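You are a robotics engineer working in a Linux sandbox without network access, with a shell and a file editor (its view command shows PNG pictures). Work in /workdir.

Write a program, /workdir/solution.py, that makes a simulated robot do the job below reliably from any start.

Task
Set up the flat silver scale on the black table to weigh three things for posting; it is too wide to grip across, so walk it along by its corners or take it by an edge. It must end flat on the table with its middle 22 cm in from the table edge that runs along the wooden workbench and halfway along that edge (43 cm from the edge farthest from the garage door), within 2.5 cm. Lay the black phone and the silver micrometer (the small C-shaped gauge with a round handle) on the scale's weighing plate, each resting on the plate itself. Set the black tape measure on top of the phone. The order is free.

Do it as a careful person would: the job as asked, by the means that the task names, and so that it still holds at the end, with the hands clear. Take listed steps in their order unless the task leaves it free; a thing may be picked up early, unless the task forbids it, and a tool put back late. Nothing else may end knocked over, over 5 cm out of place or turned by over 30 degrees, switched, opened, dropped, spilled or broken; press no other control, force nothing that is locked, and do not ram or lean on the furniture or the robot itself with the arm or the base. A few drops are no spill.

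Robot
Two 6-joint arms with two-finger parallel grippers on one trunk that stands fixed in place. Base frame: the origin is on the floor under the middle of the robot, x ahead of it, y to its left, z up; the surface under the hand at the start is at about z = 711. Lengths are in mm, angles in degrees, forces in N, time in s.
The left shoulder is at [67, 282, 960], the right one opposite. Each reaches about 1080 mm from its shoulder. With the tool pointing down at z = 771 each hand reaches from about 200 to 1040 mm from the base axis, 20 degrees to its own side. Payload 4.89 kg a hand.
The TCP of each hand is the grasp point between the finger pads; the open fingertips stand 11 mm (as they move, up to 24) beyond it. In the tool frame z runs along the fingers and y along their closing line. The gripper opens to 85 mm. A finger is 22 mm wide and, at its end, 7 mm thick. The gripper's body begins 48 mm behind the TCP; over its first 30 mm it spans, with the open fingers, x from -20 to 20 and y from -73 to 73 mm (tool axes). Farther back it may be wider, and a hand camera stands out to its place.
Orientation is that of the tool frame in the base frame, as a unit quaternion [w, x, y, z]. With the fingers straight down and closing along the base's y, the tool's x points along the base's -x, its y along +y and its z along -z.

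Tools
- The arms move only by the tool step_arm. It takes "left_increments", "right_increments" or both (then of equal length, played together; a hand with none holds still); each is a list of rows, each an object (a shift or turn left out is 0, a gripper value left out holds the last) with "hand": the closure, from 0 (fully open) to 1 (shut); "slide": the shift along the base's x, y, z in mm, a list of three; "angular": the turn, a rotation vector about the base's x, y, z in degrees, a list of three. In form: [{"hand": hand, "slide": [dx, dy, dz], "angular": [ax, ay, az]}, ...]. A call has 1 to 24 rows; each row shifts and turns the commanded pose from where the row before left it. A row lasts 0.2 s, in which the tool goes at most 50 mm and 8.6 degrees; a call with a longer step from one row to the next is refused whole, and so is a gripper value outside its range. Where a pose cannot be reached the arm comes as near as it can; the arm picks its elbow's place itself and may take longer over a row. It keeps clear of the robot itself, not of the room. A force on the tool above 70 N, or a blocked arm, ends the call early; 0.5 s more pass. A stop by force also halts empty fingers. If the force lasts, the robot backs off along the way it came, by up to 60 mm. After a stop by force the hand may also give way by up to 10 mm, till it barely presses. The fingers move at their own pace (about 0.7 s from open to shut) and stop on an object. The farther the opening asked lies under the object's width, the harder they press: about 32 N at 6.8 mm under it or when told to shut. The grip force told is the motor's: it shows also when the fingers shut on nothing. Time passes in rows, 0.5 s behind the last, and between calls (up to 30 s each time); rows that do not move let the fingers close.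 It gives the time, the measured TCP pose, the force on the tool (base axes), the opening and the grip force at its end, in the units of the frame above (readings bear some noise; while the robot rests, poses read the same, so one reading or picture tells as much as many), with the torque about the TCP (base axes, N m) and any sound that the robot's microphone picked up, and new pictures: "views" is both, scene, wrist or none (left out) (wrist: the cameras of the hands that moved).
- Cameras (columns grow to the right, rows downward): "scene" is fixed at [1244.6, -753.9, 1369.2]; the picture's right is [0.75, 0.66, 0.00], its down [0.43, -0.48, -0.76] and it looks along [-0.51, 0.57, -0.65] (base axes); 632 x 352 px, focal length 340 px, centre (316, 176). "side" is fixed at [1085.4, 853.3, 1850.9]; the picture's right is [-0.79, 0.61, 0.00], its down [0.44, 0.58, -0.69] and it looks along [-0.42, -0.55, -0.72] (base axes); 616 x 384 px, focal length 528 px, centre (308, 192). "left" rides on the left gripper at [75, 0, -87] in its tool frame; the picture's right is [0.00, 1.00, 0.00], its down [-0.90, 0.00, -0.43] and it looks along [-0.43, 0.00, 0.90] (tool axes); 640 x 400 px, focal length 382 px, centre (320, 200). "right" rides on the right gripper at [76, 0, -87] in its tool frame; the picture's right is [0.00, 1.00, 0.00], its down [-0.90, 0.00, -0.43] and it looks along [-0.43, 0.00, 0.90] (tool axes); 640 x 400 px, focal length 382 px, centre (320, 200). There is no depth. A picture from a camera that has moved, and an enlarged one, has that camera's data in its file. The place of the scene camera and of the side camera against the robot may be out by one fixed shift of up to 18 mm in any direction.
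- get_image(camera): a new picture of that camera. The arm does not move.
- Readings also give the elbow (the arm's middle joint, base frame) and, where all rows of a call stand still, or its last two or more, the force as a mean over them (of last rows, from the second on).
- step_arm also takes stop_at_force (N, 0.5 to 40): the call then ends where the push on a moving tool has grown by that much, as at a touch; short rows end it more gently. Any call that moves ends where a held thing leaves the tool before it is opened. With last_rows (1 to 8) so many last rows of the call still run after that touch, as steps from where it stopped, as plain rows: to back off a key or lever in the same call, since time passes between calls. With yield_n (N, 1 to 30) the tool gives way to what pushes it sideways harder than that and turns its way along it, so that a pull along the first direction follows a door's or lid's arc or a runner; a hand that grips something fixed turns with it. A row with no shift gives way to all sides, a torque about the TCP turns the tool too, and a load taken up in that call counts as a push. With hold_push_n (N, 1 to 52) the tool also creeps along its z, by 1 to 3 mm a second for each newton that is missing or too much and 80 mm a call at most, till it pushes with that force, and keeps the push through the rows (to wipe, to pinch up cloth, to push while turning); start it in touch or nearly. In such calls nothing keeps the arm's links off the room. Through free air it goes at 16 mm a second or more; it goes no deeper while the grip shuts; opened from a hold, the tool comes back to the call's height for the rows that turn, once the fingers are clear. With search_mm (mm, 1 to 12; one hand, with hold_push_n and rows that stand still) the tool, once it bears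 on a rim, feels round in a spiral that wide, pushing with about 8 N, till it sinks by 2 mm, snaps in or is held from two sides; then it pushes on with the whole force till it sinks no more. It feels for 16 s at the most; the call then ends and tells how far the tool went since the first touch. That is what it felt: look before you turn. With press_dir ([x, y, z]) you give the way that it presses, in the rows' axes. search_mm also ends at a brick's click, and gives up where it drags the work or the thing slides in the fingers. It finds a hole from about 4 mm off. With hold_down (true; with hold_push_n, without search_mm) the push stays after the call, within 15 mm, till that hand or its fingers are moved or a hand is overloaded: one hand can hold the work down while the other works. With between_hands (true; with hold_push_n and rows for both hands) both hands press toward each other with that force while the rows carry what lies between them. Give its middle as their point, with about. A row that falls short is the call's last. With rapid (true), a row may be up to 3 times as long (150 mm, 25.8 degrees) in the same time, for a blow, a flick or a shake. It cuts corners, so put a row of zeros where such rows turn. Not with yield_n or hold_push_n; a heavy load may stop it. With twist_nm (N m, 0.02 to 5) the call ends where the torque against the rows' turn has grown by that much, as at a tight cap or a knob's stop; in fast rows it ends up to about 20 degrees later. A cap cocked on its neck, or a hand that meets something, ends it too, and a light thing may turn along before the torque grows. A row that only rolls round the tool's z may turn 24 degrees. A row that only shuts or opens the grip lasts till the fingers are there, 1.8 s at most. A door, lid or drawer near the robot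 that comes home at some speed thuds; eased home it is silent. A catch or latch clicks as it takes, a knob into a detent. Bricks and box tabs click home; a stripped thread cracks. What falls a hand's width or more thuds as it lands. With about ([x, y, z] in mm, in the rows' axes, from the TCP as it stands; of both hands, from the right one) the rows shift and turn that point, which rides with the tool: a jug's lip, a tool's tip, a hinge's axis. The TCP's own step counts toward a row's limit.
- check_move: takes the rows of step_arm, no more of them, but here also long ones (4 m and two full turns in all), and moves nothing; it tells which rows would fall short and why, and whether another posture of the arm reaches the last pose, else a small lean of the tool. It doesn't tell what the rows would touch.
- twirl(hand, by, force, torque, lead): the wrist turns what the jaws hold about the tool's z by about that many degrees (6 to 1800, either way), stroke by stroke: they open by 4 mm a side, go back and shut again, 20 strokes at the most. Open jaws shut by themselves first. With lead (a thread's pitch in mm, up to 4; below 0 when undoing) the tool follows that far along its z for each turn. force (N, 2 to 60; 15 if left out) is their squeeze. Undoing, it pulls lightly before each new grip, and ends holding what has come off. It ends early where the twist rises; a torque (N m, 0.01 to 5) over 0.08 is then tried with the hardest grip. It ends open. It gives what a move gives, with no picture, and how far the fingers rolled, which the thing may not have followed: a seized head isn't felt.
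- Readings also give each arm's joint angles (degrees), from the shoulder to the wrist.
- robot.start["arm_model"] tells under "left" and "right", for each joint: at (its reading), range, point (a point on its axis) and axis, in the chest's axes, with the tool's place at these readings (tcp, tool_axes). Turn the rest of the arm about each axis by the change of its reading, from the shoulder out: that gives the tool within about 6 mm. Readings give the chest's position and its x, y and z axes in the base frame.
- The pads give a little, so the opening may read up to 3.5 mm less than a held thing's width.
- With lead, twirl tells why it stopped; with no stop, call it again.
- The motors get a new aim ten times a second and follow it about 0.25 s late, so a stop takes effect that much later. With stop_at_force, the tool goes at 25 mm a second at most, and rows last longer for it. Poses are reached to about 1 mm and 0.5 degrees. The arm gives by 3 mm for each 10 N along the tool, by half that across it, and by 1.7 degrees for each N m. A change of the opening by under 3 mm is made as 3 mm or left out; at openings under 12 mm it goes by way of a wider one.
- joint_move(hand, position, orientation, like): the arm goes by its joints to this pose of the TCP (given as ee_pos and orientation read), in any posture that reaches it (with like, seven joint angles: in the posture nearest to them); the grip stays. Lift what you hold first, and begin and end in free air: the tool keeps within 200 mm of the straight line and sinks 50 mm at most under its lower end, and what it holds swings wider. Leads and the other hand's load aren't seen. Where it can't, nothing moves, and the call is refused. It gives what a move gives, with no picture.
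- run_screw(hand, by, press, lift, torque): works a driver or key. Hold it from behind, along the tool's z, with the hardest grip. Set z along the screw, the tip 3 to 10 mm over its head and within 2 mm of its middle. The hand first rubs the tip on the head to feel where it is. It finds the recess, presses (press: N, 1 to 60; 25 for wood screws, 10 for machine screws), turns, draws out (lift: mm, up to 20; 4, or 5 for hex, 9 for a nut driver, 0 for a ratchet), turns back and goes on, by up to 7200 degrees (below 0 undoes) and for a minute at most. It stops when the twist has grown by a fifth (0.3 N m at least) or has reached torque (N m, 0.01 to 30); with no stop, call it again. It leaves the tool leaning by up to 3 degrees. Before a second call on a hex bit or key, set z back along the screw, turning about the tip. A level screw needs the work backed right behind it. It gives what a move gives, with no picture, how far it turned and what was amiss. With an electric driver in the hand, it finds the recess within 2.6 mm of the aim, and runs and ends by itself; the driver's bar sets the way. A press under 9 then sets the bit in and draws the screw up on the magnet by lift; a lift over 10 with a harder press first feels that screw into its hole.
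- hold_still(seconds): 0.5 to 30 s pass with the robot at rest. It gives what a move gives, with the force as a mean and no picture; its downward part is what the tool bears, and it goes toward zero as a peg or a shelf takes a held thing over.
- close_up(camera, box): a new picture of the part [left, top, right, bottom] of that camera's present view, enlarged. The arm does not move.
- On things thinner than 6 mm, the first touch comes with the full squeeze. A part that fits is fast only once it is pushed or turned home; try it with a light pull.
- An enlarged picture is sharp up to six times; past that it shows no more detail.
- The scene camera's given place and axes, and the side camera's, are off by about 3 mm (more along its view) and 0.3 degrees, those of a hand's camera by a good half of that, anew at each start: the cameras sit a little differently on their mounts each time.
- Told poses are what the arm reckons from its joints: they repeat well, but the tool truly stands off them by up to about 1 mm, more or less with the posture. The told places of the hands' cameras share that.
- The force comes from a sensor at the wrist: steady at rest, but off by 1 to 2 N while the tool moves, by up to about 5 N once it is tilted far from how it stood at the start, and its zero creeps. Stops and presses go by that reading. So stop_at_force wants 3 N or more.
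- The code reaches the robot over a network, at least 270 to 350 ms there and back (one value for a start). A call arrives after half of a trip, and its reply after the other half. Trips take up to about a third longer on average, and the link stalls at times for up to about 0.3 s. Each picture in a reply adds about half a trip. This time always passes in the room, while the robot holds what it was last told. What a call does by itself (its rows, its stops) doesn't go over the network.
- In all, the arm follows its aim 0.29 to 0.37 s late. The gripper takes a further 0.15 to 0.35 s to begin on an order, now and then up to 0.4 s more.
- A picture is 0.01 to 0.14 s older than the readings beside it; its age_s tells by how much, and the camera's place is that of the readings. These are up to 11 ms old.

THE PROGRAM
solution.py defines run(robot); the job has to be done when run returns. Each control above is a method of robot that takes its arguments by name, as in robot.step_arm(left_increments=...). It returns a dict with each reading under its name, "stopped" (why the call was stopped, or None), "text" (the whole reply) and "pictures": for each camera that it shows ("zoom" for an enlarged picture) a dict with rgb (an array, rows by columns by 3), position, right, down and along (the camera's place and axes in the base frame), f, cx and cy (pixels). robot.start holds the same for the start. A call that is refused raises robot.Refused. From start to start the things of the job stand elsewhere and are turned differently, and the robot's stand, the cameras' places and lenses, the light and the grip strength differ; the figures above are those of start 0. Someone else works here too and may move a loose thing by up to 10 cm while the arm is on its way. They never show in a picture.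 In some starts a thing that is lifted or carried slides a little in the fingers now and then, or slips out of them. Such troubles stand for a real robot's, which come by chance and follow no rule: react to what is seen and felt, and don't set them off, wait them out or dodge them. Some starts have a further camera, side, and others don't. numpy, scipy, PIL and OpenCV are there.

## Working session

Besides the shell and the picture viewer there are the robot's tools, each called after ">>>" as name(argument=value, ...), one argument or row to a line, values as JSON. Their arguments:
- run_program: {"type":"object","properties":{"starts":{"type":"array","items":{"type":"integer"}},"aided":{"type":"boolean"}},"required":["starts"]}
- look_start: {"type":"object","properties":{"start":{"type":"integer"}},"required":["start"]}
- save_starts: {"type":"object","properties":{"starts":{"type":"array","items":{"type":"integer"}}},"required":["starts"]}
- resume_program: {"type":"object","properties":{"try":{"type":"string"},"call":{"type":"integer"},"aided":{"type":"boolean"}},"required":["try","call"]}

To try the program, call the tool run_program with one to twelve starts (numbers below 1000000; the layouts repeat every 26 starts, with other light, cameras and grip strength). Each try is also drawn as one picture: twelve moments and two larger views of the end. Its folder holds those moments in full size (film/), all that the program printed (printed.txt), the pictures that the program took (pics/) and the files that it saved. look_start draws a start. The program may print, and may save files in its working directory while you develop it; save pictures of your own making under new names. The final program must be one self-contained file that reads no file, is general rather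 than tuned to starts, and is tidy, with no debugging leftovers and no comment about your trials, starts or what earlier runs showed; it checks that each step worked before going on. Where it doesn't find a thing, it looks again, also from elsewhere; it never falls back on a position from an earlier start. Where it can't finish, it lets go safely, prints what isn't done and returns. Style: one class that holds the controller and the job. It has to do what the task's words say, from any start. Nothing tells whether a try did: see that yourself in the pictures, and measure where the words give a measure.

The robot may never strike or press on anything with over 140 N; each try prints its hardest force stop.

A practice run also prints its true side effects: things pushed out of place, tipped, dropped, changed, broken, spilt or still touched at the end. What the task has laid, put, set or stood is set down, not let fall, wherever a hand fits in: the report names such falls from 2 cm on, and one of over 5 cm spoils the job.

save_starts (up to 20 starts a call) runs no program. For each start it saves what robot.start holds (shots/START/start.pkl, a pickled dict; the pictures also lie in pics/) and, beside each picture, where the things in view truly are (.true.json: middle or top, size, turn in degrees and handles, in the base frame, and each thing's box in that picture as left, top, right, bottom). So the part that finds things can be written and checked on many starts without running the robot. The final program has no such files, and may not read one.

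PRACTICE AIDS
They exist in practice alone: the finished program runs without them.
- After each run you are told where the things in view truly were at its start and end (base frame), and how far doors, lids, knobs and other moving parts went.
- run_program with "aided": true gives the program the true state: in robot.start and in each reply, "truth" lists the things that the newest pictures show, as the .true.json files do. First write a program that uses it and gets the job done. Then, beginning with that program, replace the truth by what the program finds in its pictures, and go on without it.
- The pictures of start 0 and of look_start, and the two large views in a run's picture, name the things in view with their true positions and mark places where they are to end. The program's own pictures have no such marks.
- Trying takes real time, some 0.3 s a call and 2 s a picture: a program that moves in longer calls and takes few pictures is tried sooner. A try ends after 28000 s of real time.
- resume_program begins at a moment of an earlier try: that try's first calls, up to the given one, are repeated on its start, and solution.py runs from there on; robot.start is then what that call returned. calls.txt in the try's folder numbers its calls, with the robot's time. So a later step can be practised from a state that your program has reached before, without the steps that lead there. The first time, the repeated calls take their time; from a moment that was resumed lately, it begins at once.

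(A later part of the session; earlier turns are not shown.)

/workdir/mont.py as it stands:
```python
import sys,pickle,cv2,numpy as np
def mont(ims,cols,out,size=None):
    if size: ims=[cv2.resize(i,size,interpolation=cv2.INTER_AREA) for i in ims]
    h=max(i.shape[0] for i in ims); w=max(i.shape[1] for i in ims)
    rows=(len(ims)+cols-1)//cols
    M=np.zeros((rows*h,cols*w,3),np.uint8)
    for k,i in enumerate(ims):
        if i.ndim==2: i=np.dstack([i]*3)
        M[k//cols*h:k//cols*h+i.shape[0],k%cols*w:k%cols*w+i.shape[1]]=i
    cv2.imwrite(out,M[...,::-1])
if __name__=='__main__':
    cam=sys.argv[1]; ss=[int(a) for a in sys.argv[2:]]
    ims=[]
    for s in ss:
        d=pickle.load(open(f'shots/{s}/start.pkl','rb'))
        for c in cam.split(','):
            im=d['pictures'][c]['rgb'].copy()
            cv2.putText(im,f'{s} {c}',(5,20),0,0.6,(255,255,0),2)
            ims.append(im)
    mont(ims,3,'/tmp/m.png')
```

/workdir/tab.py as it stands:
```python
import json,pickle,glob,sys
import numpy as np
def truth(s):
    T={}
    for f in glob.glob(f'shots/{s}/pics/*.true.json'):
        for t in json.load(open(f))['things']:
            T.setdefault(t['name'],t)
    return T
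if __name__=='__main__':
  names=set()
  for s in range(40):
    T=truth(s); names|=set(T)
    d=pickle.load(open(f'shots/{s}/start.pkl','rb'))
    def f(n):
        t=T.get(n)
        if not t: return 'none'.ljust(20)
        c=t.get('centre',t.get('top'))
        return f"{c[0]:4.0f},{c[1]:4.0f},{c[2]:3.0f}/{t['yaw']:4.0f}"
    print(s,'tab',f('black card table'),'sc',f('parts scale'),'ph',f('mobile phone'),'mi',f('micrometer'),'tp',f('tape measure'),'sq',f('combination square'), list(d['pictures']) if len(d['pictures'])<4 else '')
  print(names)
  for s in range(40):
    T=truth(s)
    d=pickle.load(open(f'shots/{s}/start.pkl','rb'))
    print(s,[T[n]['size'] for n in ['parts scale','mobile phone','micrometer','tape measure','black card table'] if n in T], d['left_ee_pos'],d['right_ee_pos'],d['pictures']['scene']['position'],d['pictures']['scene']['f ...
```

View /tmp/m.png

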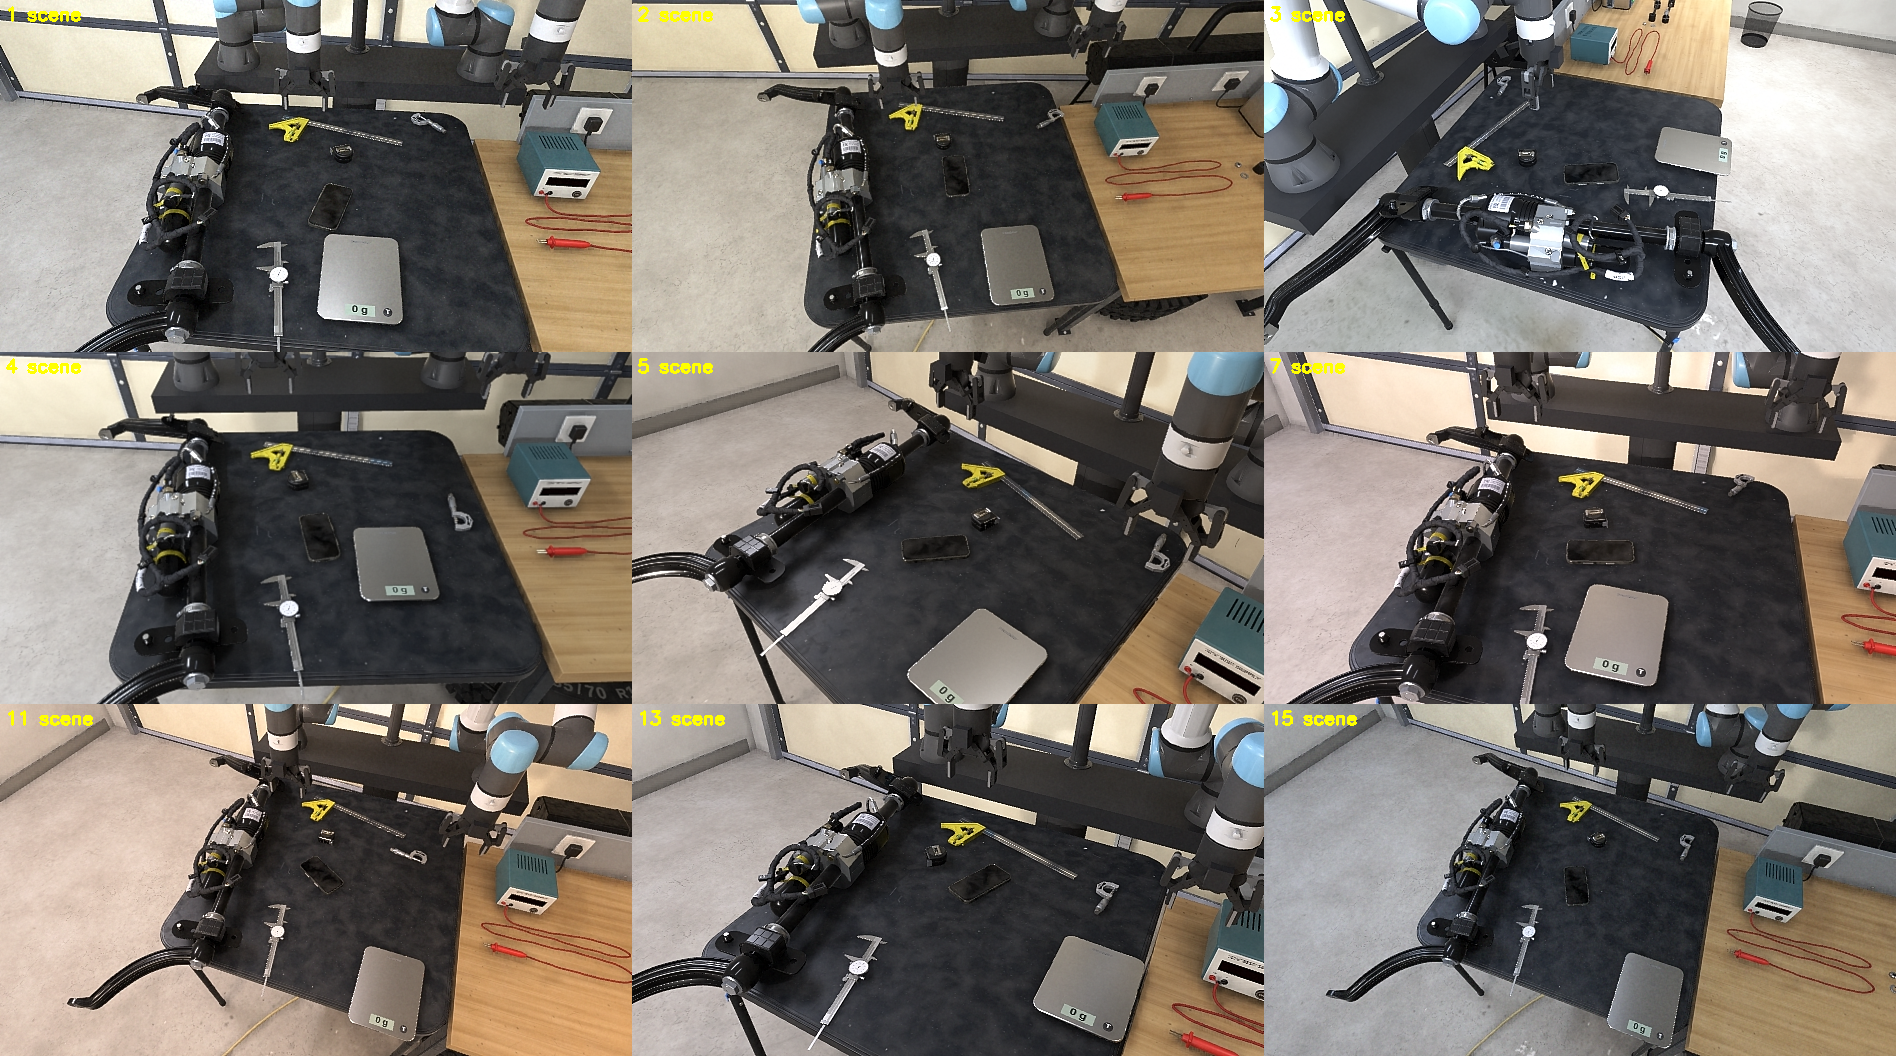

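```bash
cd /workdir; python3 mont.py left,right,side 1 4 13
```

```text
(no output)
```

View /tmp/m.png

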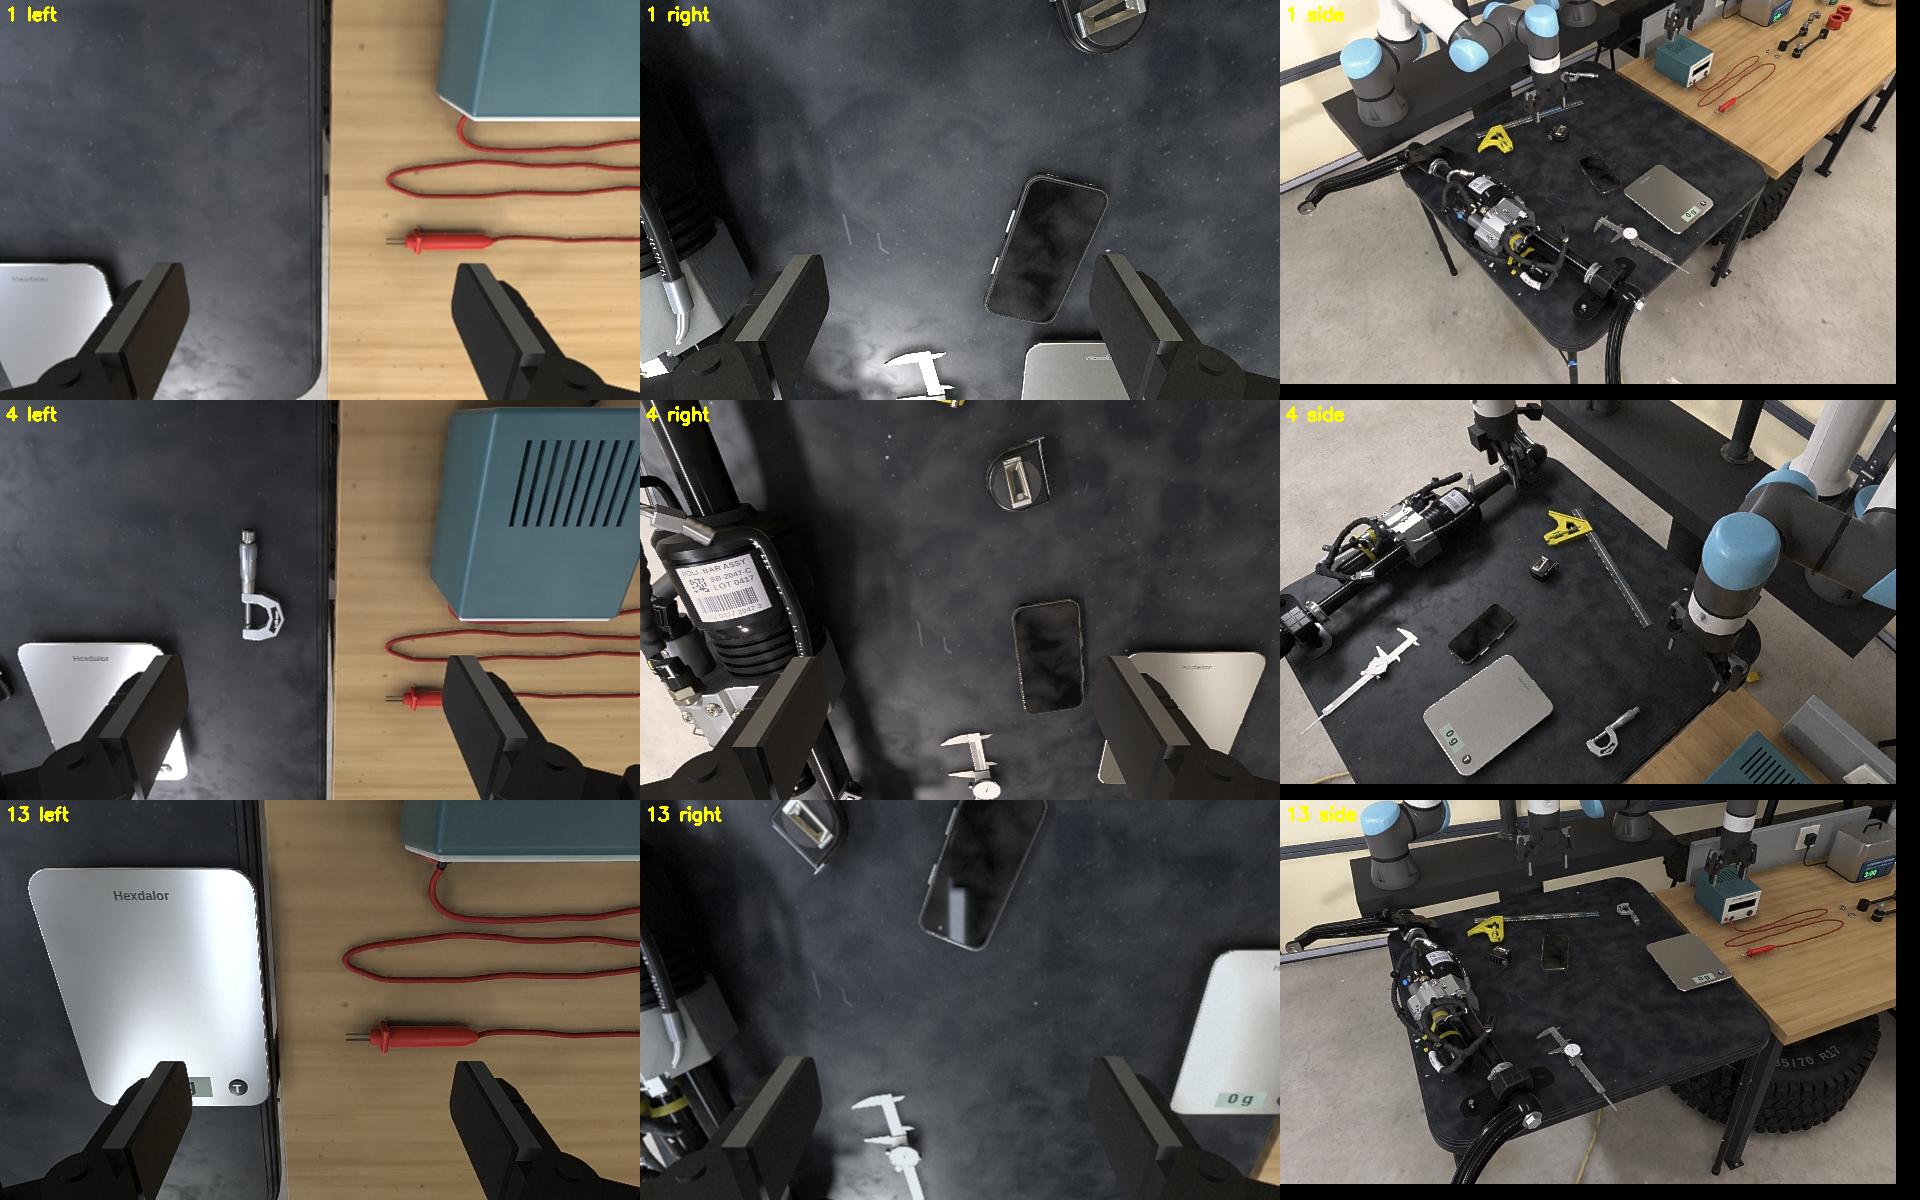

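>>> look_start(
  start=15,
)

```text
time: 0.0
left_ee_pos: [470.6, 404.4, 990.2]
left_orientation: [0.0, -0.001, 1.0, -0.001]
left_ft_force: [0.0, 0.0, 0.0]
left_ft_torque: [0.0, 0.0, 0.0]
left_grip_width: 85.2
left_gripper_force: 0.0
left_joint angles: [-16.9, -10.2, 0.0, 122.1, 111.8, 89.9, -16.9]
left_elbow: [-10.1, 391.1, 1377.9]
right_ee_pos: [554.0, -86.3, 1008.0]
right_orientation: [0.0, 0.001, 1.0, 0.0]
right_ft_force: [0.0, 0.0, 0.0]
right_ft_torque: [0.0, 0.0, 0.0]
right_grip_width: 85.2
right_gripper_force: 0.0
right_joint angles: [21.0, 14.7, 0.0, 93.3, 108.0, 90.0, 21.1]
right_elbow: [158.0, -375.0, 1371.1]
chest position: [0.1, 0.2, 960.1]
chest axes: [[1.0, 0.0, 0.0], [0.0, 1.0, 0.0], [0.0, 0.0, 1.0]]
pictures: runs/003_start15/pics/000_scene.png, runs/003_start15/pics/000_right.png, runs/003_start15/pics/000_left.png, runs/003_start15/pics/000_side.png
```

View /workdir/runs/003_start15/pics/000_scene.png

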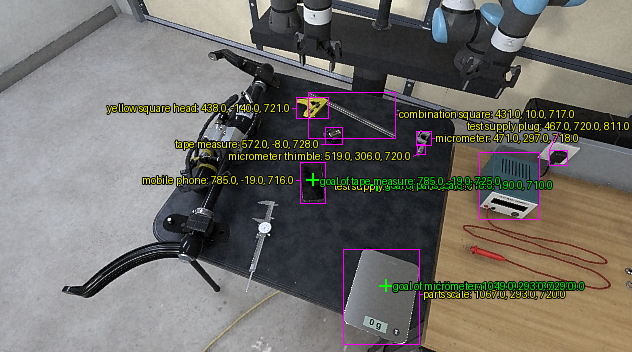

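View /workdir/runs/003_start15/pics/000_left.png

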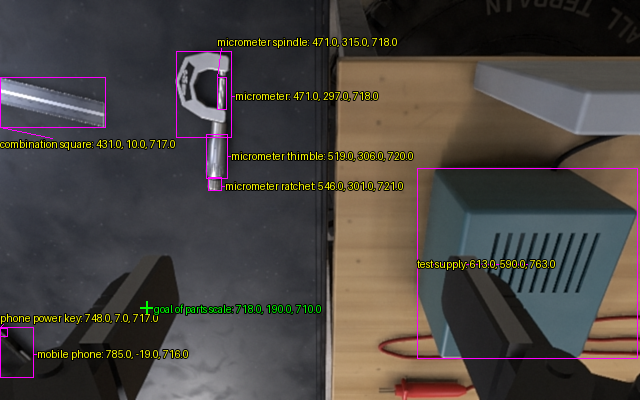

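```bash
cd /workdir; python3 - <<'E'
from tab import truth
import json
seen=set()
for s in [0,1,3,4,5,13,15,24,29]:
    T=truth(s)
    for n,t in T.items():
        if n not in seen or n in('dial caliper','sway bar'):
            seen.add(n); t=dict(t); t.pop('box',None); print(s,t)
E
```

```text
0 {'name': 'parts scale', 'centre': [790.0, 198.0, 720.0], 'size': [170.0, 220.0, 18.0], 'yaw': 90.0, 'tilt': 0, 'foot_top_z': [711.0, 729.0]}
0 {'name': 'black card table', 'top': [666.0, -66.0, 711.0], 'size': [800.0, 800.0], 'yaw': 90.0}
0 {'name': 'mobile phone', 'centre': [673.0, -37.0, 716.0], 'size': [158.0, 77.0, 11.0], 'yaw': 13.0, 'tilt': 0, 'foot_top_z': [711.0, 722.0]}
0 {'name': 'parts scale pan', 'top': [772.0, 198.0, 729.0], 'size': [146.0, 140.0], 'yaw': 90.0}
0 {'name': 'micrometer', 'centre': [336.0, 311.0, 718.0], 'size': [100.0, 48.0, 13.0], 'yaw': 109.0, 'tilt': 3, 'foot_top_z': [709.0, 727.0]}
0 {'name': 'tape measure', 'centre': [522.0, -50.0, 728.0], 'size': [56.0, 54.0, 33.0], 'yaw': -158.0, 'tilt': 0, 'foot_top_z': [711.0, 744.0]}
0 {'name': 'tape hook', 'centre': [499.0, -33.0, 725.0], 'handles': [[483.0, -33.0, 725.0]], 'moves': 'slides', 'axis': [-0.93, -0.38, 0.0], 'now': -0.0, 'shut_open': [0.0, 210.0]}
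0 {'name': 'tape lock slide', 'centre': [515.0, -23.0, 725.0], 'handles': [[514.0, -22.0, 725.0]], 'moves': 'slides', 'axis': [-0.93, -0.38, 0.0], 'now': 0.0, 'shut_open': [0.0, 6.0]}
0 {'name': 'phone volume key', 'centre': [654.0, -81.0, 717.0], 'moves': 'slides', 'axis': [-0.22, 0.98, 0.0], 'now': -0.0, 'shut_open': [0.0, 1.0]}
0 {'name': 'phone power key', 'centre': [703.0, -70.0, 717.0], 'moves': 'slides', 'axis': [-0.22, 0.98, 0.0], 'now': -0.0, 'shut_open': [0.0, 1.0]}
0 {'name': 'micrometer thimble', 'centre': [367.0, 274.0, 720.0], 'handles': [[371.0, 264.0, 721.0]], 'moves': 'turns', 'axis': [0.33, -0.94, 0.04], 'pivot': [370.0, 266.0, 721.0], 'now': 1441.2, 'shut_open': [0.0, 18000.0]}
0 {'name': 'yellow square head', 'centre': [388.0, -190.0, 721.0], 'handles': [[429.0, -177.0, 724.0]], 'moves': 'slides', 'axis': [0.25, 0.97, -0.03], 'now': -0.0, 'shut_open': [-20.0, 301.0]}
0 {'name': 'combination square', 'centre': [381.0, -40.0, 717.0], 'size': [394.0, 24.0, 2.0], 'yaw': 76.0, 'tilt': 1, 'foot_top_z': [711.0, 723.0]}
0 {'name': 'test supply', 'centre': [563.0, 540.0, 763.0], 'size': [136.0, 166.0, 104.0], 'yaw': 90.0, 'tilt': 0, 'foot_top_z': [711.0, 815.0]}
0 {'name': 'test supply power key', 'centre': [645.0, 576.0, 738.0], 'handles': [[646.0, 576.0, 738.0]], 'moves': 'slides', 'axis': [-1.0, 0.0, 0.0], 'now': -0.0, 'shut_open': [0.0, 2.0]}
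0 {'name': 'test supply plug', 'centre': [417.0, 670.0, 811.0], 'size': [36.0, 40.0, 43.0], 'yaw': 90.0, 'tilt': 90, 'foot_top_z': [791.0, 831.0]}
1 {'name': 'red test probe', 'centre': [750.0, 497.0, 722.0], 'size': [117.0, 24.0, 22.0], 'yaw': -90.0, 'tilt': 0, 'foot_top_z': [711.0, 733.0]}
1 {'name': 'sway bar', 'centre': [768.0, -490.0, 757.0], 'size': [398.0, 954.0, 173.0], 'yaw': 99.0, 'tilt': 0, 'foot_top_z': [671.0, 844.0]}
1 {'name': 'loom connector', 'centre': [828.0, -320.0, 802.0], 'moves': 'turns', 'axis': [0.65, 0.76, 0.0], 'pivot': [865.0, -357.0, 801.0], 'now': -1.1, 'shut_open': [-15.0, 60.0]}
1 {'name': 'short bush bracket', 'centre': [327.0, -419.0, 780.0], 'handles': [[340.0, -499.0, 843.0]], 'moves': 'turns', 'axis': [-0.99, -0.16, 0.0], 'pivot': [327.0, -420.0, 766.0], 'now': 0.0, 'shut_open': [0.0, 45.0]}
3 {'name': 'sway bar', 'centre': [819.0, -490.0, 757.0], 'size': [398.0, 954.0, 173.0], 'yaw': 99.0, 'tilt': 0, 'foot_top_z': [671.0, 844.0]}
3 {'name': 'blue bleed nipple cap', 'centre': [627.0, -470.0, 788.0], 'size': [15.0, 15.0, 16.0], 'yaw': 99.0, 'tilt': 0, 'foot_top_z': [780.0, 796.0]}
4 {'name': 'micrometer ratchet', 'centre': [593.0, 335.0, 721.0], 'handles': [[593.0, 335.0, 721.0]], 'moves': 'turns', 'axis': [-0.99, 0.09, 0.04], 'pivot': [592.0, 335.0, 721.0], 'now': 0.0, 'shut_open': [0.0, 360.0]}
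4 {'name': 'micrometer spindle', 'centre': [669.0, 328.0, 718.0], 'moves': 'slides', 'axis': [-0.99, 0.09, 0.04], 'now': 2.0, 'shut_open': [0.0, 25.0]}
4 {'name': 'square lock nut', 'centre': [379.0, -129.0, 724.0], 'handles': [[379.0, -129.0, 724.0]], 'moves': 'turns', 'axis': [-0.96, 0.27, 0.0], 'pivot': [372.0, -127.0, 724.0], 'now': 180.0, 'shut_open': [0.0, 180.0]}
13 {'name': 'parts scale tare button', 'centre': [800.0, 338.0, 730.0], 'handles': [[800.0, 338.0, 732.0]], 'moves': 'slides', 'axis': [0.0, 0.0, -1.0], 'now': -0.0, 'shut_open': [0.0, 2.0]}
13 {'name': 'two-core probe lead', 'centre': [682.0, 657.0, 714.0], 'corners': [[604.0, 500.0, 737.0], [685.0, 438.0, 714.0], [730.0, 838.0, 714.0], [645.0, 842.0, 714.0]], 'top_z': 737.0}
29 {'name': 'sway bar', 'centre': [819.0, -490.0, 757.0], 'size': [398.0, 954.0, 173.0], 'yaw': 99.0, 'tilt': 0, 'foot_top_z': [671.0, 844.0]}
```

```bash
mkdir -p /workdir/dev; cd /workdir; cat > dev/base.py <<'E'
import numpy as np, pickle, time
from scipy.spatial.transform import Rotation as Rot
DOWN=np.diag([-1.,1,-1])
def tool(yaw,tilt=0.,roll=0.):
    return Rot.from_euler('z',yaw,degrees=True).as_matrix()@Rot.from_euler('y',-tilt,degrees=True).as_matrix()@Rot.from_euler('x',roll,degrees=True).as_matrix()@DOWN
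class B:
    def __init__(s,robot):
        s.r=robot; s.st=robot.start; s.T={}; s.upd(robot.start); s.shots=[]
    def upd(s,r):
        if 'left_ee_pos' in r: s.st=r
        for t in r.get('truth',[]) or []: s.T[t['name']]=t
        return r
    def pose(s,h):
        q=s.st[h+'_orientation']
        return np.array(s.st[h+'_ee_pos']),Rot.from_quat([q[1],q[2],q[3],q[0]]).as_matrix()
    def go(s,h,p,R=None,hand=None,mm=40,deg=8,**kw):
        p0,R0=s.pose(h)
        if R is None: R=R0
        d=np.array(p,float)-p0; rv=Rot.from_matrix(R@R0.T).as_rotvec(degrees=True)
        n=int(max(1,np.ceil(np.linalg.norm(d)/mm),np.ceil(np.linalg.norm(rv)/deg)))
        row={'slide':(d/n).tolist(),'angular':(rv/n).tolist()}
        if hand is not None: row['hand']=hand
        while n>0:
            k=min(n,24); n-=k
            r=s.upd(s.r.step_arm(**{h+'_increments':[row]*k},**kw))
            if r['stopped']: print('STOP',r['stopped']); break
        return r
    def grip(s,h,v):
        return s.upd(s.r.step_arm(**{h+'_increments':[{'hand':v},{},{}]}))
    def show(s,h,tag=''):
        print(tag,'t',s.st['time'],'p',s.st[h+'_ee_pos'],'F',s.st[h+'_ft_force'],'M',s.st[h+'_ft_torque'],'w',s.st[h+'_grip_width'],s.st[h+'_gripper_force'],'q',s.st[h+'_joint angles'])
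    def pic(s,c,tag='',box=None):
        r=s.upd(s.r.get_image(camera=c) if box is None else s.r.close_up(camera=c,box=box))
        p=r['pictures'][c if box is None else 'zoom']
        s.shots.append(dict(tag=tag,cam=c,pic=p,truth=dict(s.T),pose=s.pose(c) if c in('left','right') else None,w=s.st.get(c+'_grip_width')))
        return p
    def th(s,n):
        t=s.T[n]; return np.array(t.get('centre',t.get('top'))),t.get('yaw')
    def save(s,f='shots.pkl'):
        pickle.dump(s.shots,open(f,'wb'))
E
cat > dev/e1.py <<'E'
def run(robot):
    import os; print(os.getcwd(), os.listdir('.'))
    b=B(robot); h='left'
    c,_=b.th('parts scale')
    b.go(h,[c[0]-190,c[1],800],tool(0,0))
    r=b.go(h,[c[0]-130,c[1]+40,775],tool(0,35)); print(r['text'])
    b.pic(h,'side'); p=b.pic(h,'sidez',[220,130,420,255]); print({k:(v if k!='rgb' else v.shape) for k,v in p.items()})
    b.go(h,[c[0]-130,c[1]+40,800],tool(0,0))
    # corner grip
    u=np.array([1,-1,0])/2**.5
    corner=np.array([c[0]-110,c[1]+85,0])
    g=corner+u*30
    b.go(h,[g[0],g[1],780],tool(-45)); b.pic(h,'above')
    b.go(h,[g[0],g[1],737],tool(-45),stop_at_force=6); b.show(h,'down'); b.pic(h,'down')
    b.grip(h,1); b.show(h,'shut'); b.pic(h,'shut'); print(b.T['parts scale'])
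    p,R=b.pose(h)
    b.go(h,p+[-60,0,0],mm=8); b.show(h,'pulled'); b.pic(h,'pulled'); print(b.T['parts scale'])
    b.go(h,p+[-60,-50,0],mm=8); b.show(h,'pulled'); b.pic(h,'pulled'); print(b.T['parts scale'])
    b.grip(h,0)
    p,R=b.pose(h)
    b.go(h,p+[0,0,100])
    b.save()
E
cat dev/base.py dev/e1.py > solution.py
```

```text
(no output)
```

>>> run_program(
  starts=[0],
  aided=true,
)

```text
start 0: the program ran to its end; ended at 27 s after 17 calls; force stops 0; side effects: none; picture: runs/004_start0/film.png
truly, at the start (base frame, mm): parts scale middle [790.0, 198.0, 720.0], turned 90.0 degrees; black card table top [666.0, -66.0, 711.0], turned 90.0 degrees; mobile phone middle [673.0, -37.0, 716.0], turned 13.0 degrees; parts scale pan top [772.0, 198.0, 729.0], turned 90.0 degrees; micrometer middle [336.0, 311.0, 718.0], turned 109.0 degrees; tape measure middle [522.0, -50.0, 728.0], turned -158.0 degrees; tape hook middle [499.0, -33.0, 725.0], slid to -0.0 (shut 0.0, open 210.0); tape lock slide middle [515.0, -23.0, 725.0], slid to 0.0 (shut 0.0, open 6.0); phone volume key middle [654.0, -81.0, 717.0], slid to -0.0 (shut 0.0, open 1.0); phone power key middle [703.0, -70.0, 717.0], slid to -0.0 (shut 0.0, open 1.0); micrometer thimble middle [367.0, 274.0, 720.0], turned to 1441.2 degrees (shut 0.0, open 18000.0); yellow square head middle [388.0, -190.0, 721.0], slid to -0.0 (shut -20.0, open 301.0); combination square middle [381.0, -40.0, 717.0], turned 76.0 degrees; test supply middle [563.0, 540.0, 763.0], turned 90.0 degrees; test supply power key middle [645.0, 576.0, 738.0], slid to -0.0 (shut 0.0, open 2.0); test supply plug middle [417.0, 670.0, 811.0], turned 90.0 degrees
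truly, at the end (base frame, mm): parts scale middle [814.0, 176.0, 720.0], turned 92.0 degrees; black card table top [666.0, -66.0, 711.0], turned 90.0 degrees; mobile phone middle [673.0, -37.0, 716.0], turned 13.0 degrees; parts scale pan top [796.0, 176.0, 729.0], turned 92.0 degrees; micrometer middle [336.0, 311.0, 718.0], turned 109.0 degrees; tape measure middle [522.0, -50.0, 728.0], turned -158.0 degrees; tape hook middle [499.0, -33.0, 725.0], slid to -0.0 (shut 0.0, open 210.0); tape lock slide middle [515.0, -23.0, 725.0], slid to 0.0 (shut 0.0, open 6.0); phone volume key middle [654.0, -81.0, 717.0], slid to -0.0 (shut 0.0, open 1.0); parts scale tare button middle [899.0, 234.0, 730.0], slid to -0.0 (shut 0.0, open 2.0); phone power key middle [703.0, -70.0, 717.0], slid to -0.0 (shut 0.0, open 1.0); micrometer thimble middle [367.0, 274.0, 720.0], turned to 1441.2 degrees (shut 0.0, open 18000.0); yellow square head middle [388.0, -190.0, 721.0], slid to -0.0 (shut -20.0, open 301.0); combination square middle [381.0, -40.0, 717.0], turned 76.0 degrees; test supply middle [563.0, 540.0, 763.0], turned 90.0 degrees; red test probe middle [800.0, 497.0, 722.0], turned -90.0 degrees
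truly, parts that move: tape hook slides from 0 (shut) to 210 (open) mm: -0 at the start, -0 to -0 on the way, -0 at the end; tape lock slide slides from 0 (shut) to 6 (open) mm: 0 at the start, 0 to 0 on the way, 0 at the end; phone volume key slides from 0 (shut) to 1 (open) mm: -0 at the start, -0 to -0 on the way, -0 at the end; phone power key slides from 0 (shut) to 1 (open) mm: -0 at the start, -0 to -0 on the way, -0 at the end; micrometer thimble turns from 0 (shut) to 18000 (open) degrees: 1441.2 at the start, 1441.2 to 1441.2 on the way, 1441.2 at the end; yellow square head slides from -20 (shut) to 301 (open) mm: -0 at the start, -0 to -0 on the way, -0 at the end; test supply power key slides from 0 (shut) to 2 (open) mm: -0 at the start, -0 to -0 on the way, -0 at the end; parts scale tare button slides from 0 (shut) to 2 (open) mm: -0 at the start, -0 to -0 on the way, -0 at the end
/workdir/runs/004_start0 ['.link', 'solution.py', 'printed.txt', 'pics']
time: 4.2
left_ee_pos: [660.6, 238.6, 774.8]
left_orientation: [0.301, 0.001, 0.954, -0.002]
left_ft_force: [-0.7, 1.1, 1.2]
left_ft_torque: [-0.12, 0.04, -0.08]
left_grip_width: 85.1
left_gripper_force: 0.2
left_joint angles: [5.7, 39.6, 0.0, 121.9, 196.3, 93.1, 4.7]
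left_elbow: [329.0, 386.0, 1288.0]
right_ee_pos: [552.0, -101.4, 970.1]
right_orientation: [0.001, 0.001, 1.0, -0.001]
right_ft_force: [-0.4, -0.3, -0.1]
right_ft_torque: [0.04, -0.07, 0.0]
right_grip_width: 85.1
right_gripper_force: 0.0
right_joint angles: [19.8, 15.2, 0.0, 98.5, 113.9, 90.1, 19.9]
right_elbow: [162.8, -376.1, 1370.0]
left joints allow a turn about the tool's z of: [180.0, -170.0]
chest position: [0.2, 0.1, 960.0]
chest axes: [[1.0, 0.0, -0.0001], [0.0, 1.0, 0.0], [0.0001, 0.0, 1.0]]
{'position': array([549.8, 238. , 803.2]), 'right': array([ 0.0021,  1.    , -0.0039]), 'down': array([0.4904, 0.0024, 0.8714]), 'along': array([ 0.8714, -0.0037, -0.4904]), 'f': 1221.5, 'cx': 320.0, 'cy': 224.0, 'age_s': 0.088, 'rgb': (400, 640, 3)}
down t 12.9 p [701.4, 261.8, 736.5] F [-0.3, 0.3, 0.0] M [-0.04, -0.06, 0.01] w 85.1 0.1 q [2.0, 42.6, 0.0, 96.1, 138.8, 89.6, -43.2]
shut t 16.1 p [701.3, 261.8, 737.4] F [-0.8, 1.1, 0.4] M [-0.1, -0.05, -0.01] w 0.0 23.3 q [2.1, 42.5, 0.0, 96.1, 138.7, 89.9, -43.1]
{'name': 'parts scale', 'centre': [814.0, 176.0, 720.0], 'size': [170.0, 220.0, 18.0], 'yaw': 92.0, 'tilt': 0, 'foot_top_z': [711.0, 729.0]}
pulled t 19.3 p [641.8, 261.9, 737.4] F [-0.2, 0.5, -0.2] M [-0.03, -0.02, -0.01] w 0.0 23.1 q [2.3, 37.4, 0.0, 106.9, 144.5, 89.9, -42.9]
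{'name': 'parts scale', 'centre': [814.0, 176.0, 720.0], 'size': [170.0, 220.0, 18.0], 'yaw': 92.0, 'tilt': 0, 'foot_top_z': [711.0, 729.0]}
pulled t 22.4 p [640.3, 211.5, 737.1] F [-0.1, -0.3, -0.5] M [0.05, 0.02, 0.0] w 0.0 23.3 q [7.2, 38.7, 0.0, 104.3, 143.1, 90.0, -38.0]
{'name': 'parts scale', 'centre': [814.0, 176.0, 720.0], 'size': [170.0, 220.0, 18.0], 'yaw': 92.0, 'tilt': 0, 'foot_top_z': [711.0, 729.0]}
```

```bash
cd /workdir; ls runs/004_start0 runs/004_start0/*/; cat runs/004_start0/calls.txt | cut -c1-200; cat > shm.py <<'E'
import sys,pickle,cv2
from mont import mont
S=pickle.load(open(sys.argv[1],'rb'))
idx=[int(a) for a in sys.argv[2:]] or range(len(S))
ims=[]
for i in idx:
    im=S[i]['pic']['rgb'].copy(); cv2.putText(im,f"{i} {S[i]['tag']}",(5,20),0,0.6,(255,255,0),2); ims.append(im)
mont(ims,3 if len(ims)>4 else 2,'/tmp/m.png')
E
python3 shm.py runs/004_start0/shots.pkl 0 1 2 3 4 5
```

```text
runs/004_start0:
calls.txt
film
film.png
pics
printed.txt
shots.pkl
solution.py

runs/004_start0/film/:
00_0s.png
01_0s.png
02_5s.png
03_5s.png
04_13s.png
05_13s.png
06_19s.png
07_19s.png
08_26s.png
09_26s.png
10_27s.png
11_27s.png

runs/004_start0/pics/:
000_left.json
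000_left.png
000_right.json
000_right.png
000_scene.json
000_scene.png
000_side.json
000_side.png
003_left.json
003_left.png
004_zoom.json
004_zoom.png
008_left.json
008_left.png
011_left.json
011_left.png
013_left.json
013_left.png
016_left.json
016_left.png
018_left.json
018_left.png
1 2.1 s step_arm
2 4.2 s step_arm
3 4.6 s get_image
4 5.1 s close_up
5 7.3 s step_arm
6 9.6 s step_arm
7 9.9 s get_image
8 12.9 s step_arm
9 13.3 s get_image
10 16.1 s step_arm
11 16.5 s get_image
12 19.3 s step_arm
13 19.7 s get_image
14 22.4 s step_arm
15 22.7 s get_image
16 25.5 s step_arm
17 27.1 s step_arm
```

View /tmp/m.png

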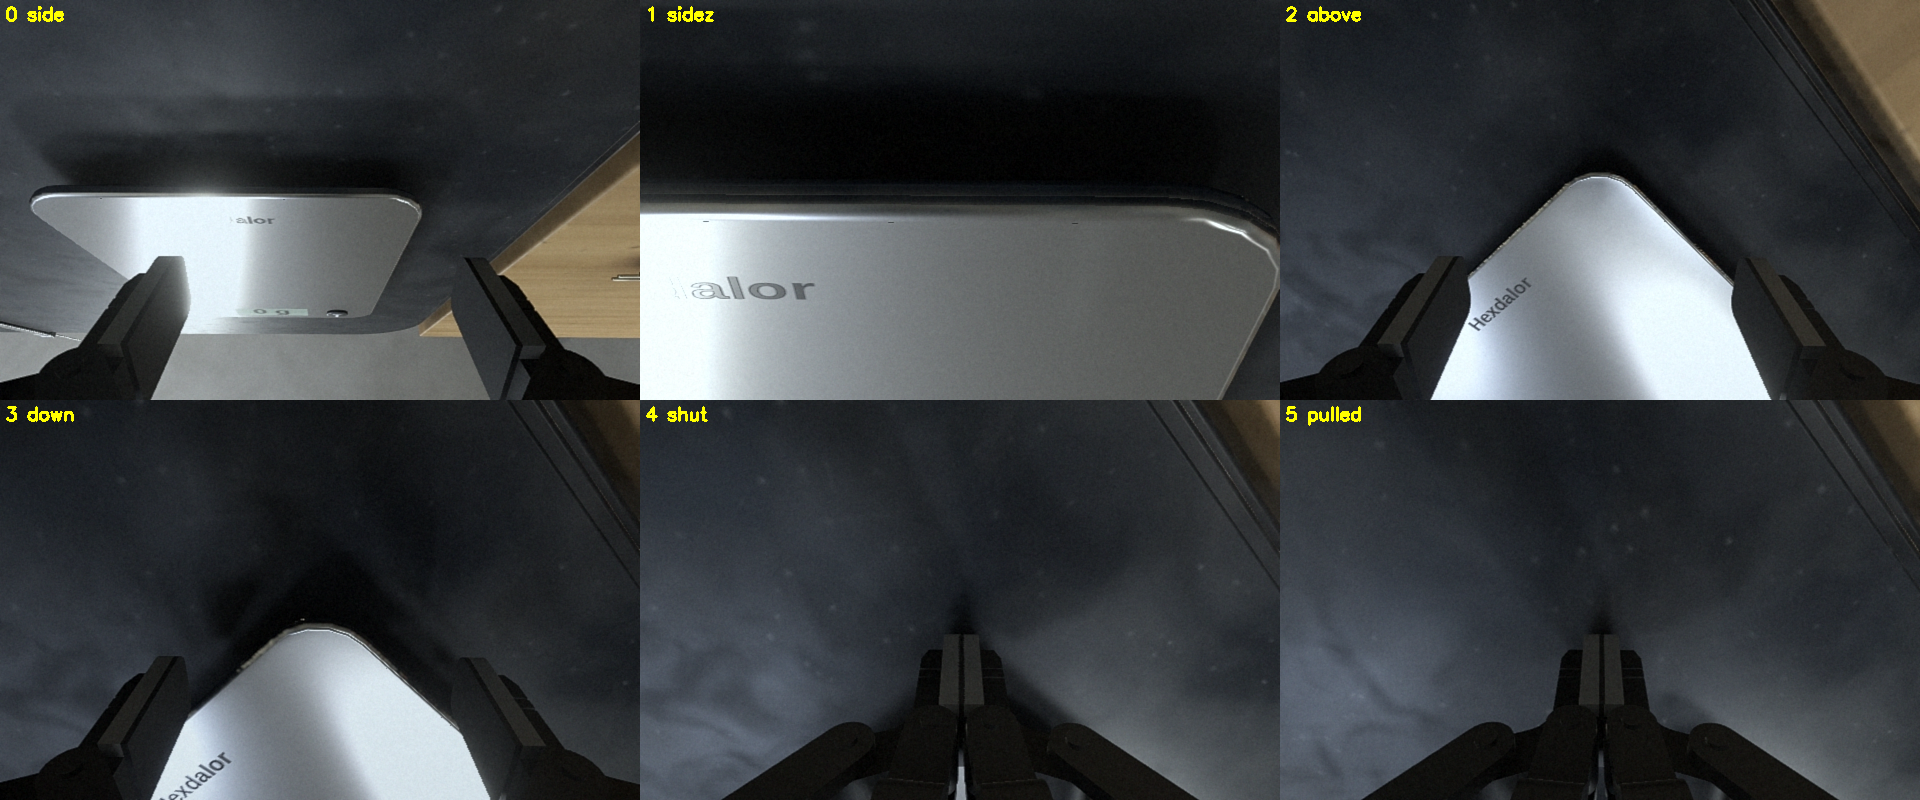

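```bash
cd /workdir; python3 - <<'E'
import pickle,cv2,numpy as np
from mont import mont
S=pickle.load(open('runs/004_start0/shots.pkl','rb'))
g=lambda im:(255*np.clip(cv2.GaussianBlur(im,(0,0),1.2)/60.,0,1)**0.7).astype(np.uint8)
mont([g(S[0]['pic']['rgb']),g(S[1]['pic']['rgb'])],2,'/tmp/m.png')
E
```

```text
(no output)
```

View /tmp/m.png

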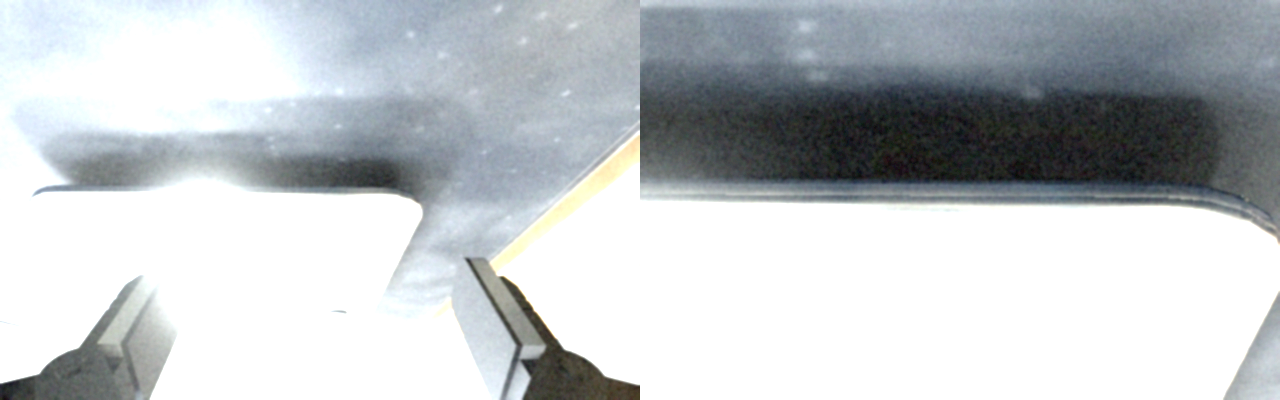

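```bash
cd /workdir; cat > dev/e2.py <<'E'
def run(robot):
    b=B(robot); h='left'
    c,_=b.th('parts scale')
    b.go(h,[c[0]-260,c[1],860],tool(0,30))
    b.go(h,[c[0]-220,c[1],800],tool(0,60)); b.show(h)
    b.go(h,[c[0]-220,c[1],768],tool(0,60),stop_at_force=6); b.show(h)
    p=b.pic(h,'side'); print(p['position']); b.pic(h,'sidez',[150,100,490,312])
    b.go(h,[c[0]-220,c[1]+70,768],tool(0,60)); b.show(h)
    b.pic(h,'sidez',[250,130,390,217])
    b.go(h,[c[0]-220,c[1]+70,758],tool(0,60),stop_at_force=6); b.show(h)
    b.pic(h,'sidez',[250,130,390,217])
    b.go(h,[c[0]-260,c[1],860],tool(0,30))
    for n,hh in (('micrometer','left'),('mobile phone','right'),('tape measure','right')):
        c,y=b.th(n)
        b.go(hh,[c[0]+30,c[1],850],tool(0,-25) if 0 else tool(0,0))
        b.go(hh,[c[0]+0,c[1],790],tool(0,0))
        b.pic(hh,n)
        b.go(hh,[c[0]+60,c[1],830],tool(0,-10))
        b.pic(hh,n,[200,80,440,230] if n!='mobile phone' else [100,0,540,275])
        b.go(hh,[c[0],c[1],900],tool(0,0))
    b.save()
E
cat dev/base.py dev/e2.py > solution.py
```

```text
(no output)
```

>>> run_program(
  starts=[20],
  aided=true,
)

```text
start 20: the program ran to its end; ended at 38 s after 28 calls; force stops 0; side effects: none; picture: runs/005_start20/film.png
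truly, at the start (base frame, mm): parts scale middle [1016.0, 179.0, 720.0], turned 90.0 degrees; black card table top [666.0, -66.0, 711.0], turned 90.0 degrees; mobile phone middle [736.0, -138.0, 716.0], turned 180.0 degrees; parts scale pan top [998.0, 179.0, 729.0], turned 90.0 degrees; micrometer middle [388.0, 292.0, 718.0], turned -106.0 degrees; tape measure middle [536.0, -107.0, 728.0], turned -144.0 degrees; loom connector middle [878.0, -320.0, 802.0], turned to -1.1 degrees (shut -15.0, open 60.0); sway bar middle [818.0, -490.0, 757.0], turned 99.0 degrees; test supply middle [563.0, 540.0, 763.0], turned 90.0 degrees; loom tail middle [923.0, -373.0, 800.0], turned to 0.0 degrees (shut -50.0, open 50.0); test supply power key middle [645.0, 576.0, 738.0], slid to -0.0 (shut 0.0, open 2.0); red test probe middle [800.0, 497.0, 722.0], turned -90.0 degrees; micrometer thimble middle [383.0, 340.0, 720.0], turned to 1441.2 degrees (shut 0.0, open 18000.0); caliper slider middle [953.0, -147.0, 719.0], slid to 55.0 (shut 0.0, open 150.0); dial caliper middle [971.0, -155.0, 714.0], turned 10.0 degrees; caliper thumb wheel middle [983.0, -155.0, 715.0], turned to 573.0 degrees (shut -20.0, open 1600.0)
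truly, at the end (base frame, mm): parts scale middle [1016.0, 179.0, 720.0], turned 90.0 degrees; black card table top [666.0, -66.0, 711.0], turned 90.0 degrees; mobile phone middle [736.0, -138.0, 716.0], turned 180.0 degrees; parts scale pan top [998.0, 179.0, 729.0], turned 90.0 degrees; micrometer middle [388.0, 292.0, 718.0], turned -106.0 degrees; tape measure middle [536.0, -107.0, 728.0], turned -144.0 degrees; tape lock slide middle [522.0, -83.0, 725.0], slid to 0.0 (shut 0.0, open 6.0); tape hook middle [510.0, -96.0, 725.0], slid to -0.0 (shut 0.0, open 210.0); micrometer spindle middle [370.0, 294.0, 718.0], slid to 2.0 (shut 0.0, open 25.0); micrometer thimble middle [383.0, 340.0, 720.0], turned to 1441.2 degrees (shut 0.0, open 18000.0); micrometer ratchet middle [391.0, 367.0, 721.0], turned to 0.0 degrees (shut 0.0, open 360.0); yellow square head middle [388.0, -190.0, 721.0], slid to -0.0 (shut -20.0, open 301.0); combination square middle [381.0, -40.0, 717.0], turned 76.0 degrees; phone power key middle [714.0, -99.0, 717.0], slid to -0.0 (shut 0.0, open 1.0); phone volume key middle [764.0, -99.0, 717.0], slid to -0.0 (shut 0.0, open 1.0); test supply middle [563.0, 540.0, 763.0], turned 90.0 degrees
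truly, parts that move: loom connector turns from -15 (shut) to 60 (open) degrees: -1.1 at the start, -1.1 to -1.1 on the way, -1.1 at the end; loom tail turns from -50 (shut) to 50 (open) degrees: 0 at the start, 0 to 0 on the way, 0 at the end; test supply power key slides from 0 (shut) to 2 (open) mm: -0 at the start, -0 to -0 on the way, -0 at the end; micrometer thimble turns from 0 (shut) to 18000 (open) degrees: 1441.2 at the start, 1441.2 to 1441.2 on the way, 1441.2 at the end; caliper slider slides from 0 (shut) to 150 (open) mm: 55 at the start, 55 to 55 on the way, 55 at the end; caliper thumb wheel turns from -20 (shut) to 1600 (open) degrees: 573 at the start, 573 to 573 on the way, 573 at the end; long bush bracket turns from 0 (shut) to 60 (open) degrees: -0 at the start, -0 to -0 on the way, -0 at the end; parts scale tare button slides from 0 (shut) to 2 (open) mm: -0 at the start, -0 to -0 on the way, -0 at the end
 t 4.0 p [796.4, 178.5, 800.7] F [6.0, -0.7, 1.9] M [-0.03, 0.65, 0.07] w 85.0 0.0 q [11.2, 56.6, 0.0, 99.6, 216.0, 99.6, 5.5]
 t 6.4 p [795.5, 179.3, 767.6] F [5.9, -0.5, 2.2] M [-0.05, 0.71, 0.04] w 85.0 0.0 q [11.1, 60.8, 0.0, 98.2, 218.9, 99.5, 5.4]
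[683.2 179.6 745.9]
 t 9.1 p [795.9, 249.0, 768.1] F [6.1, -1.0, 1.5] M [-0.03, 0.6, 0.1] w 85.0 0.0 q [3.9, 59.4, 0.0, 102.6, 221.8, 93.2, 1.8]
 t 11.1 p [795.9, 248.9, 758.4] F [6.2, -1.0, 2.3] M [-0.03, 0.72, 0.11] w 85.0 0.1 q [4.1, 60.7, 0.0, 102.0, 222.4, 93.9, 2.2]
```

```bash
cd /workdir; python3 - <<'E'
import pickle,cv2,numpy as np
from mont import mont
S=pickle.load(open('runs/005_start20/shots.pkl','rb'))
g=lambda im:(255*np.clip(im/160.,0,1)**0.5).astype(np.uint8)
mont([g(S[i]['pic']['rgb']) for i in range(4)]+[S[i]['pic']['rgb'] for i in (5,7,9,4,8)],3,'/tmp/m.png')
E
```

```text
(no output)
```

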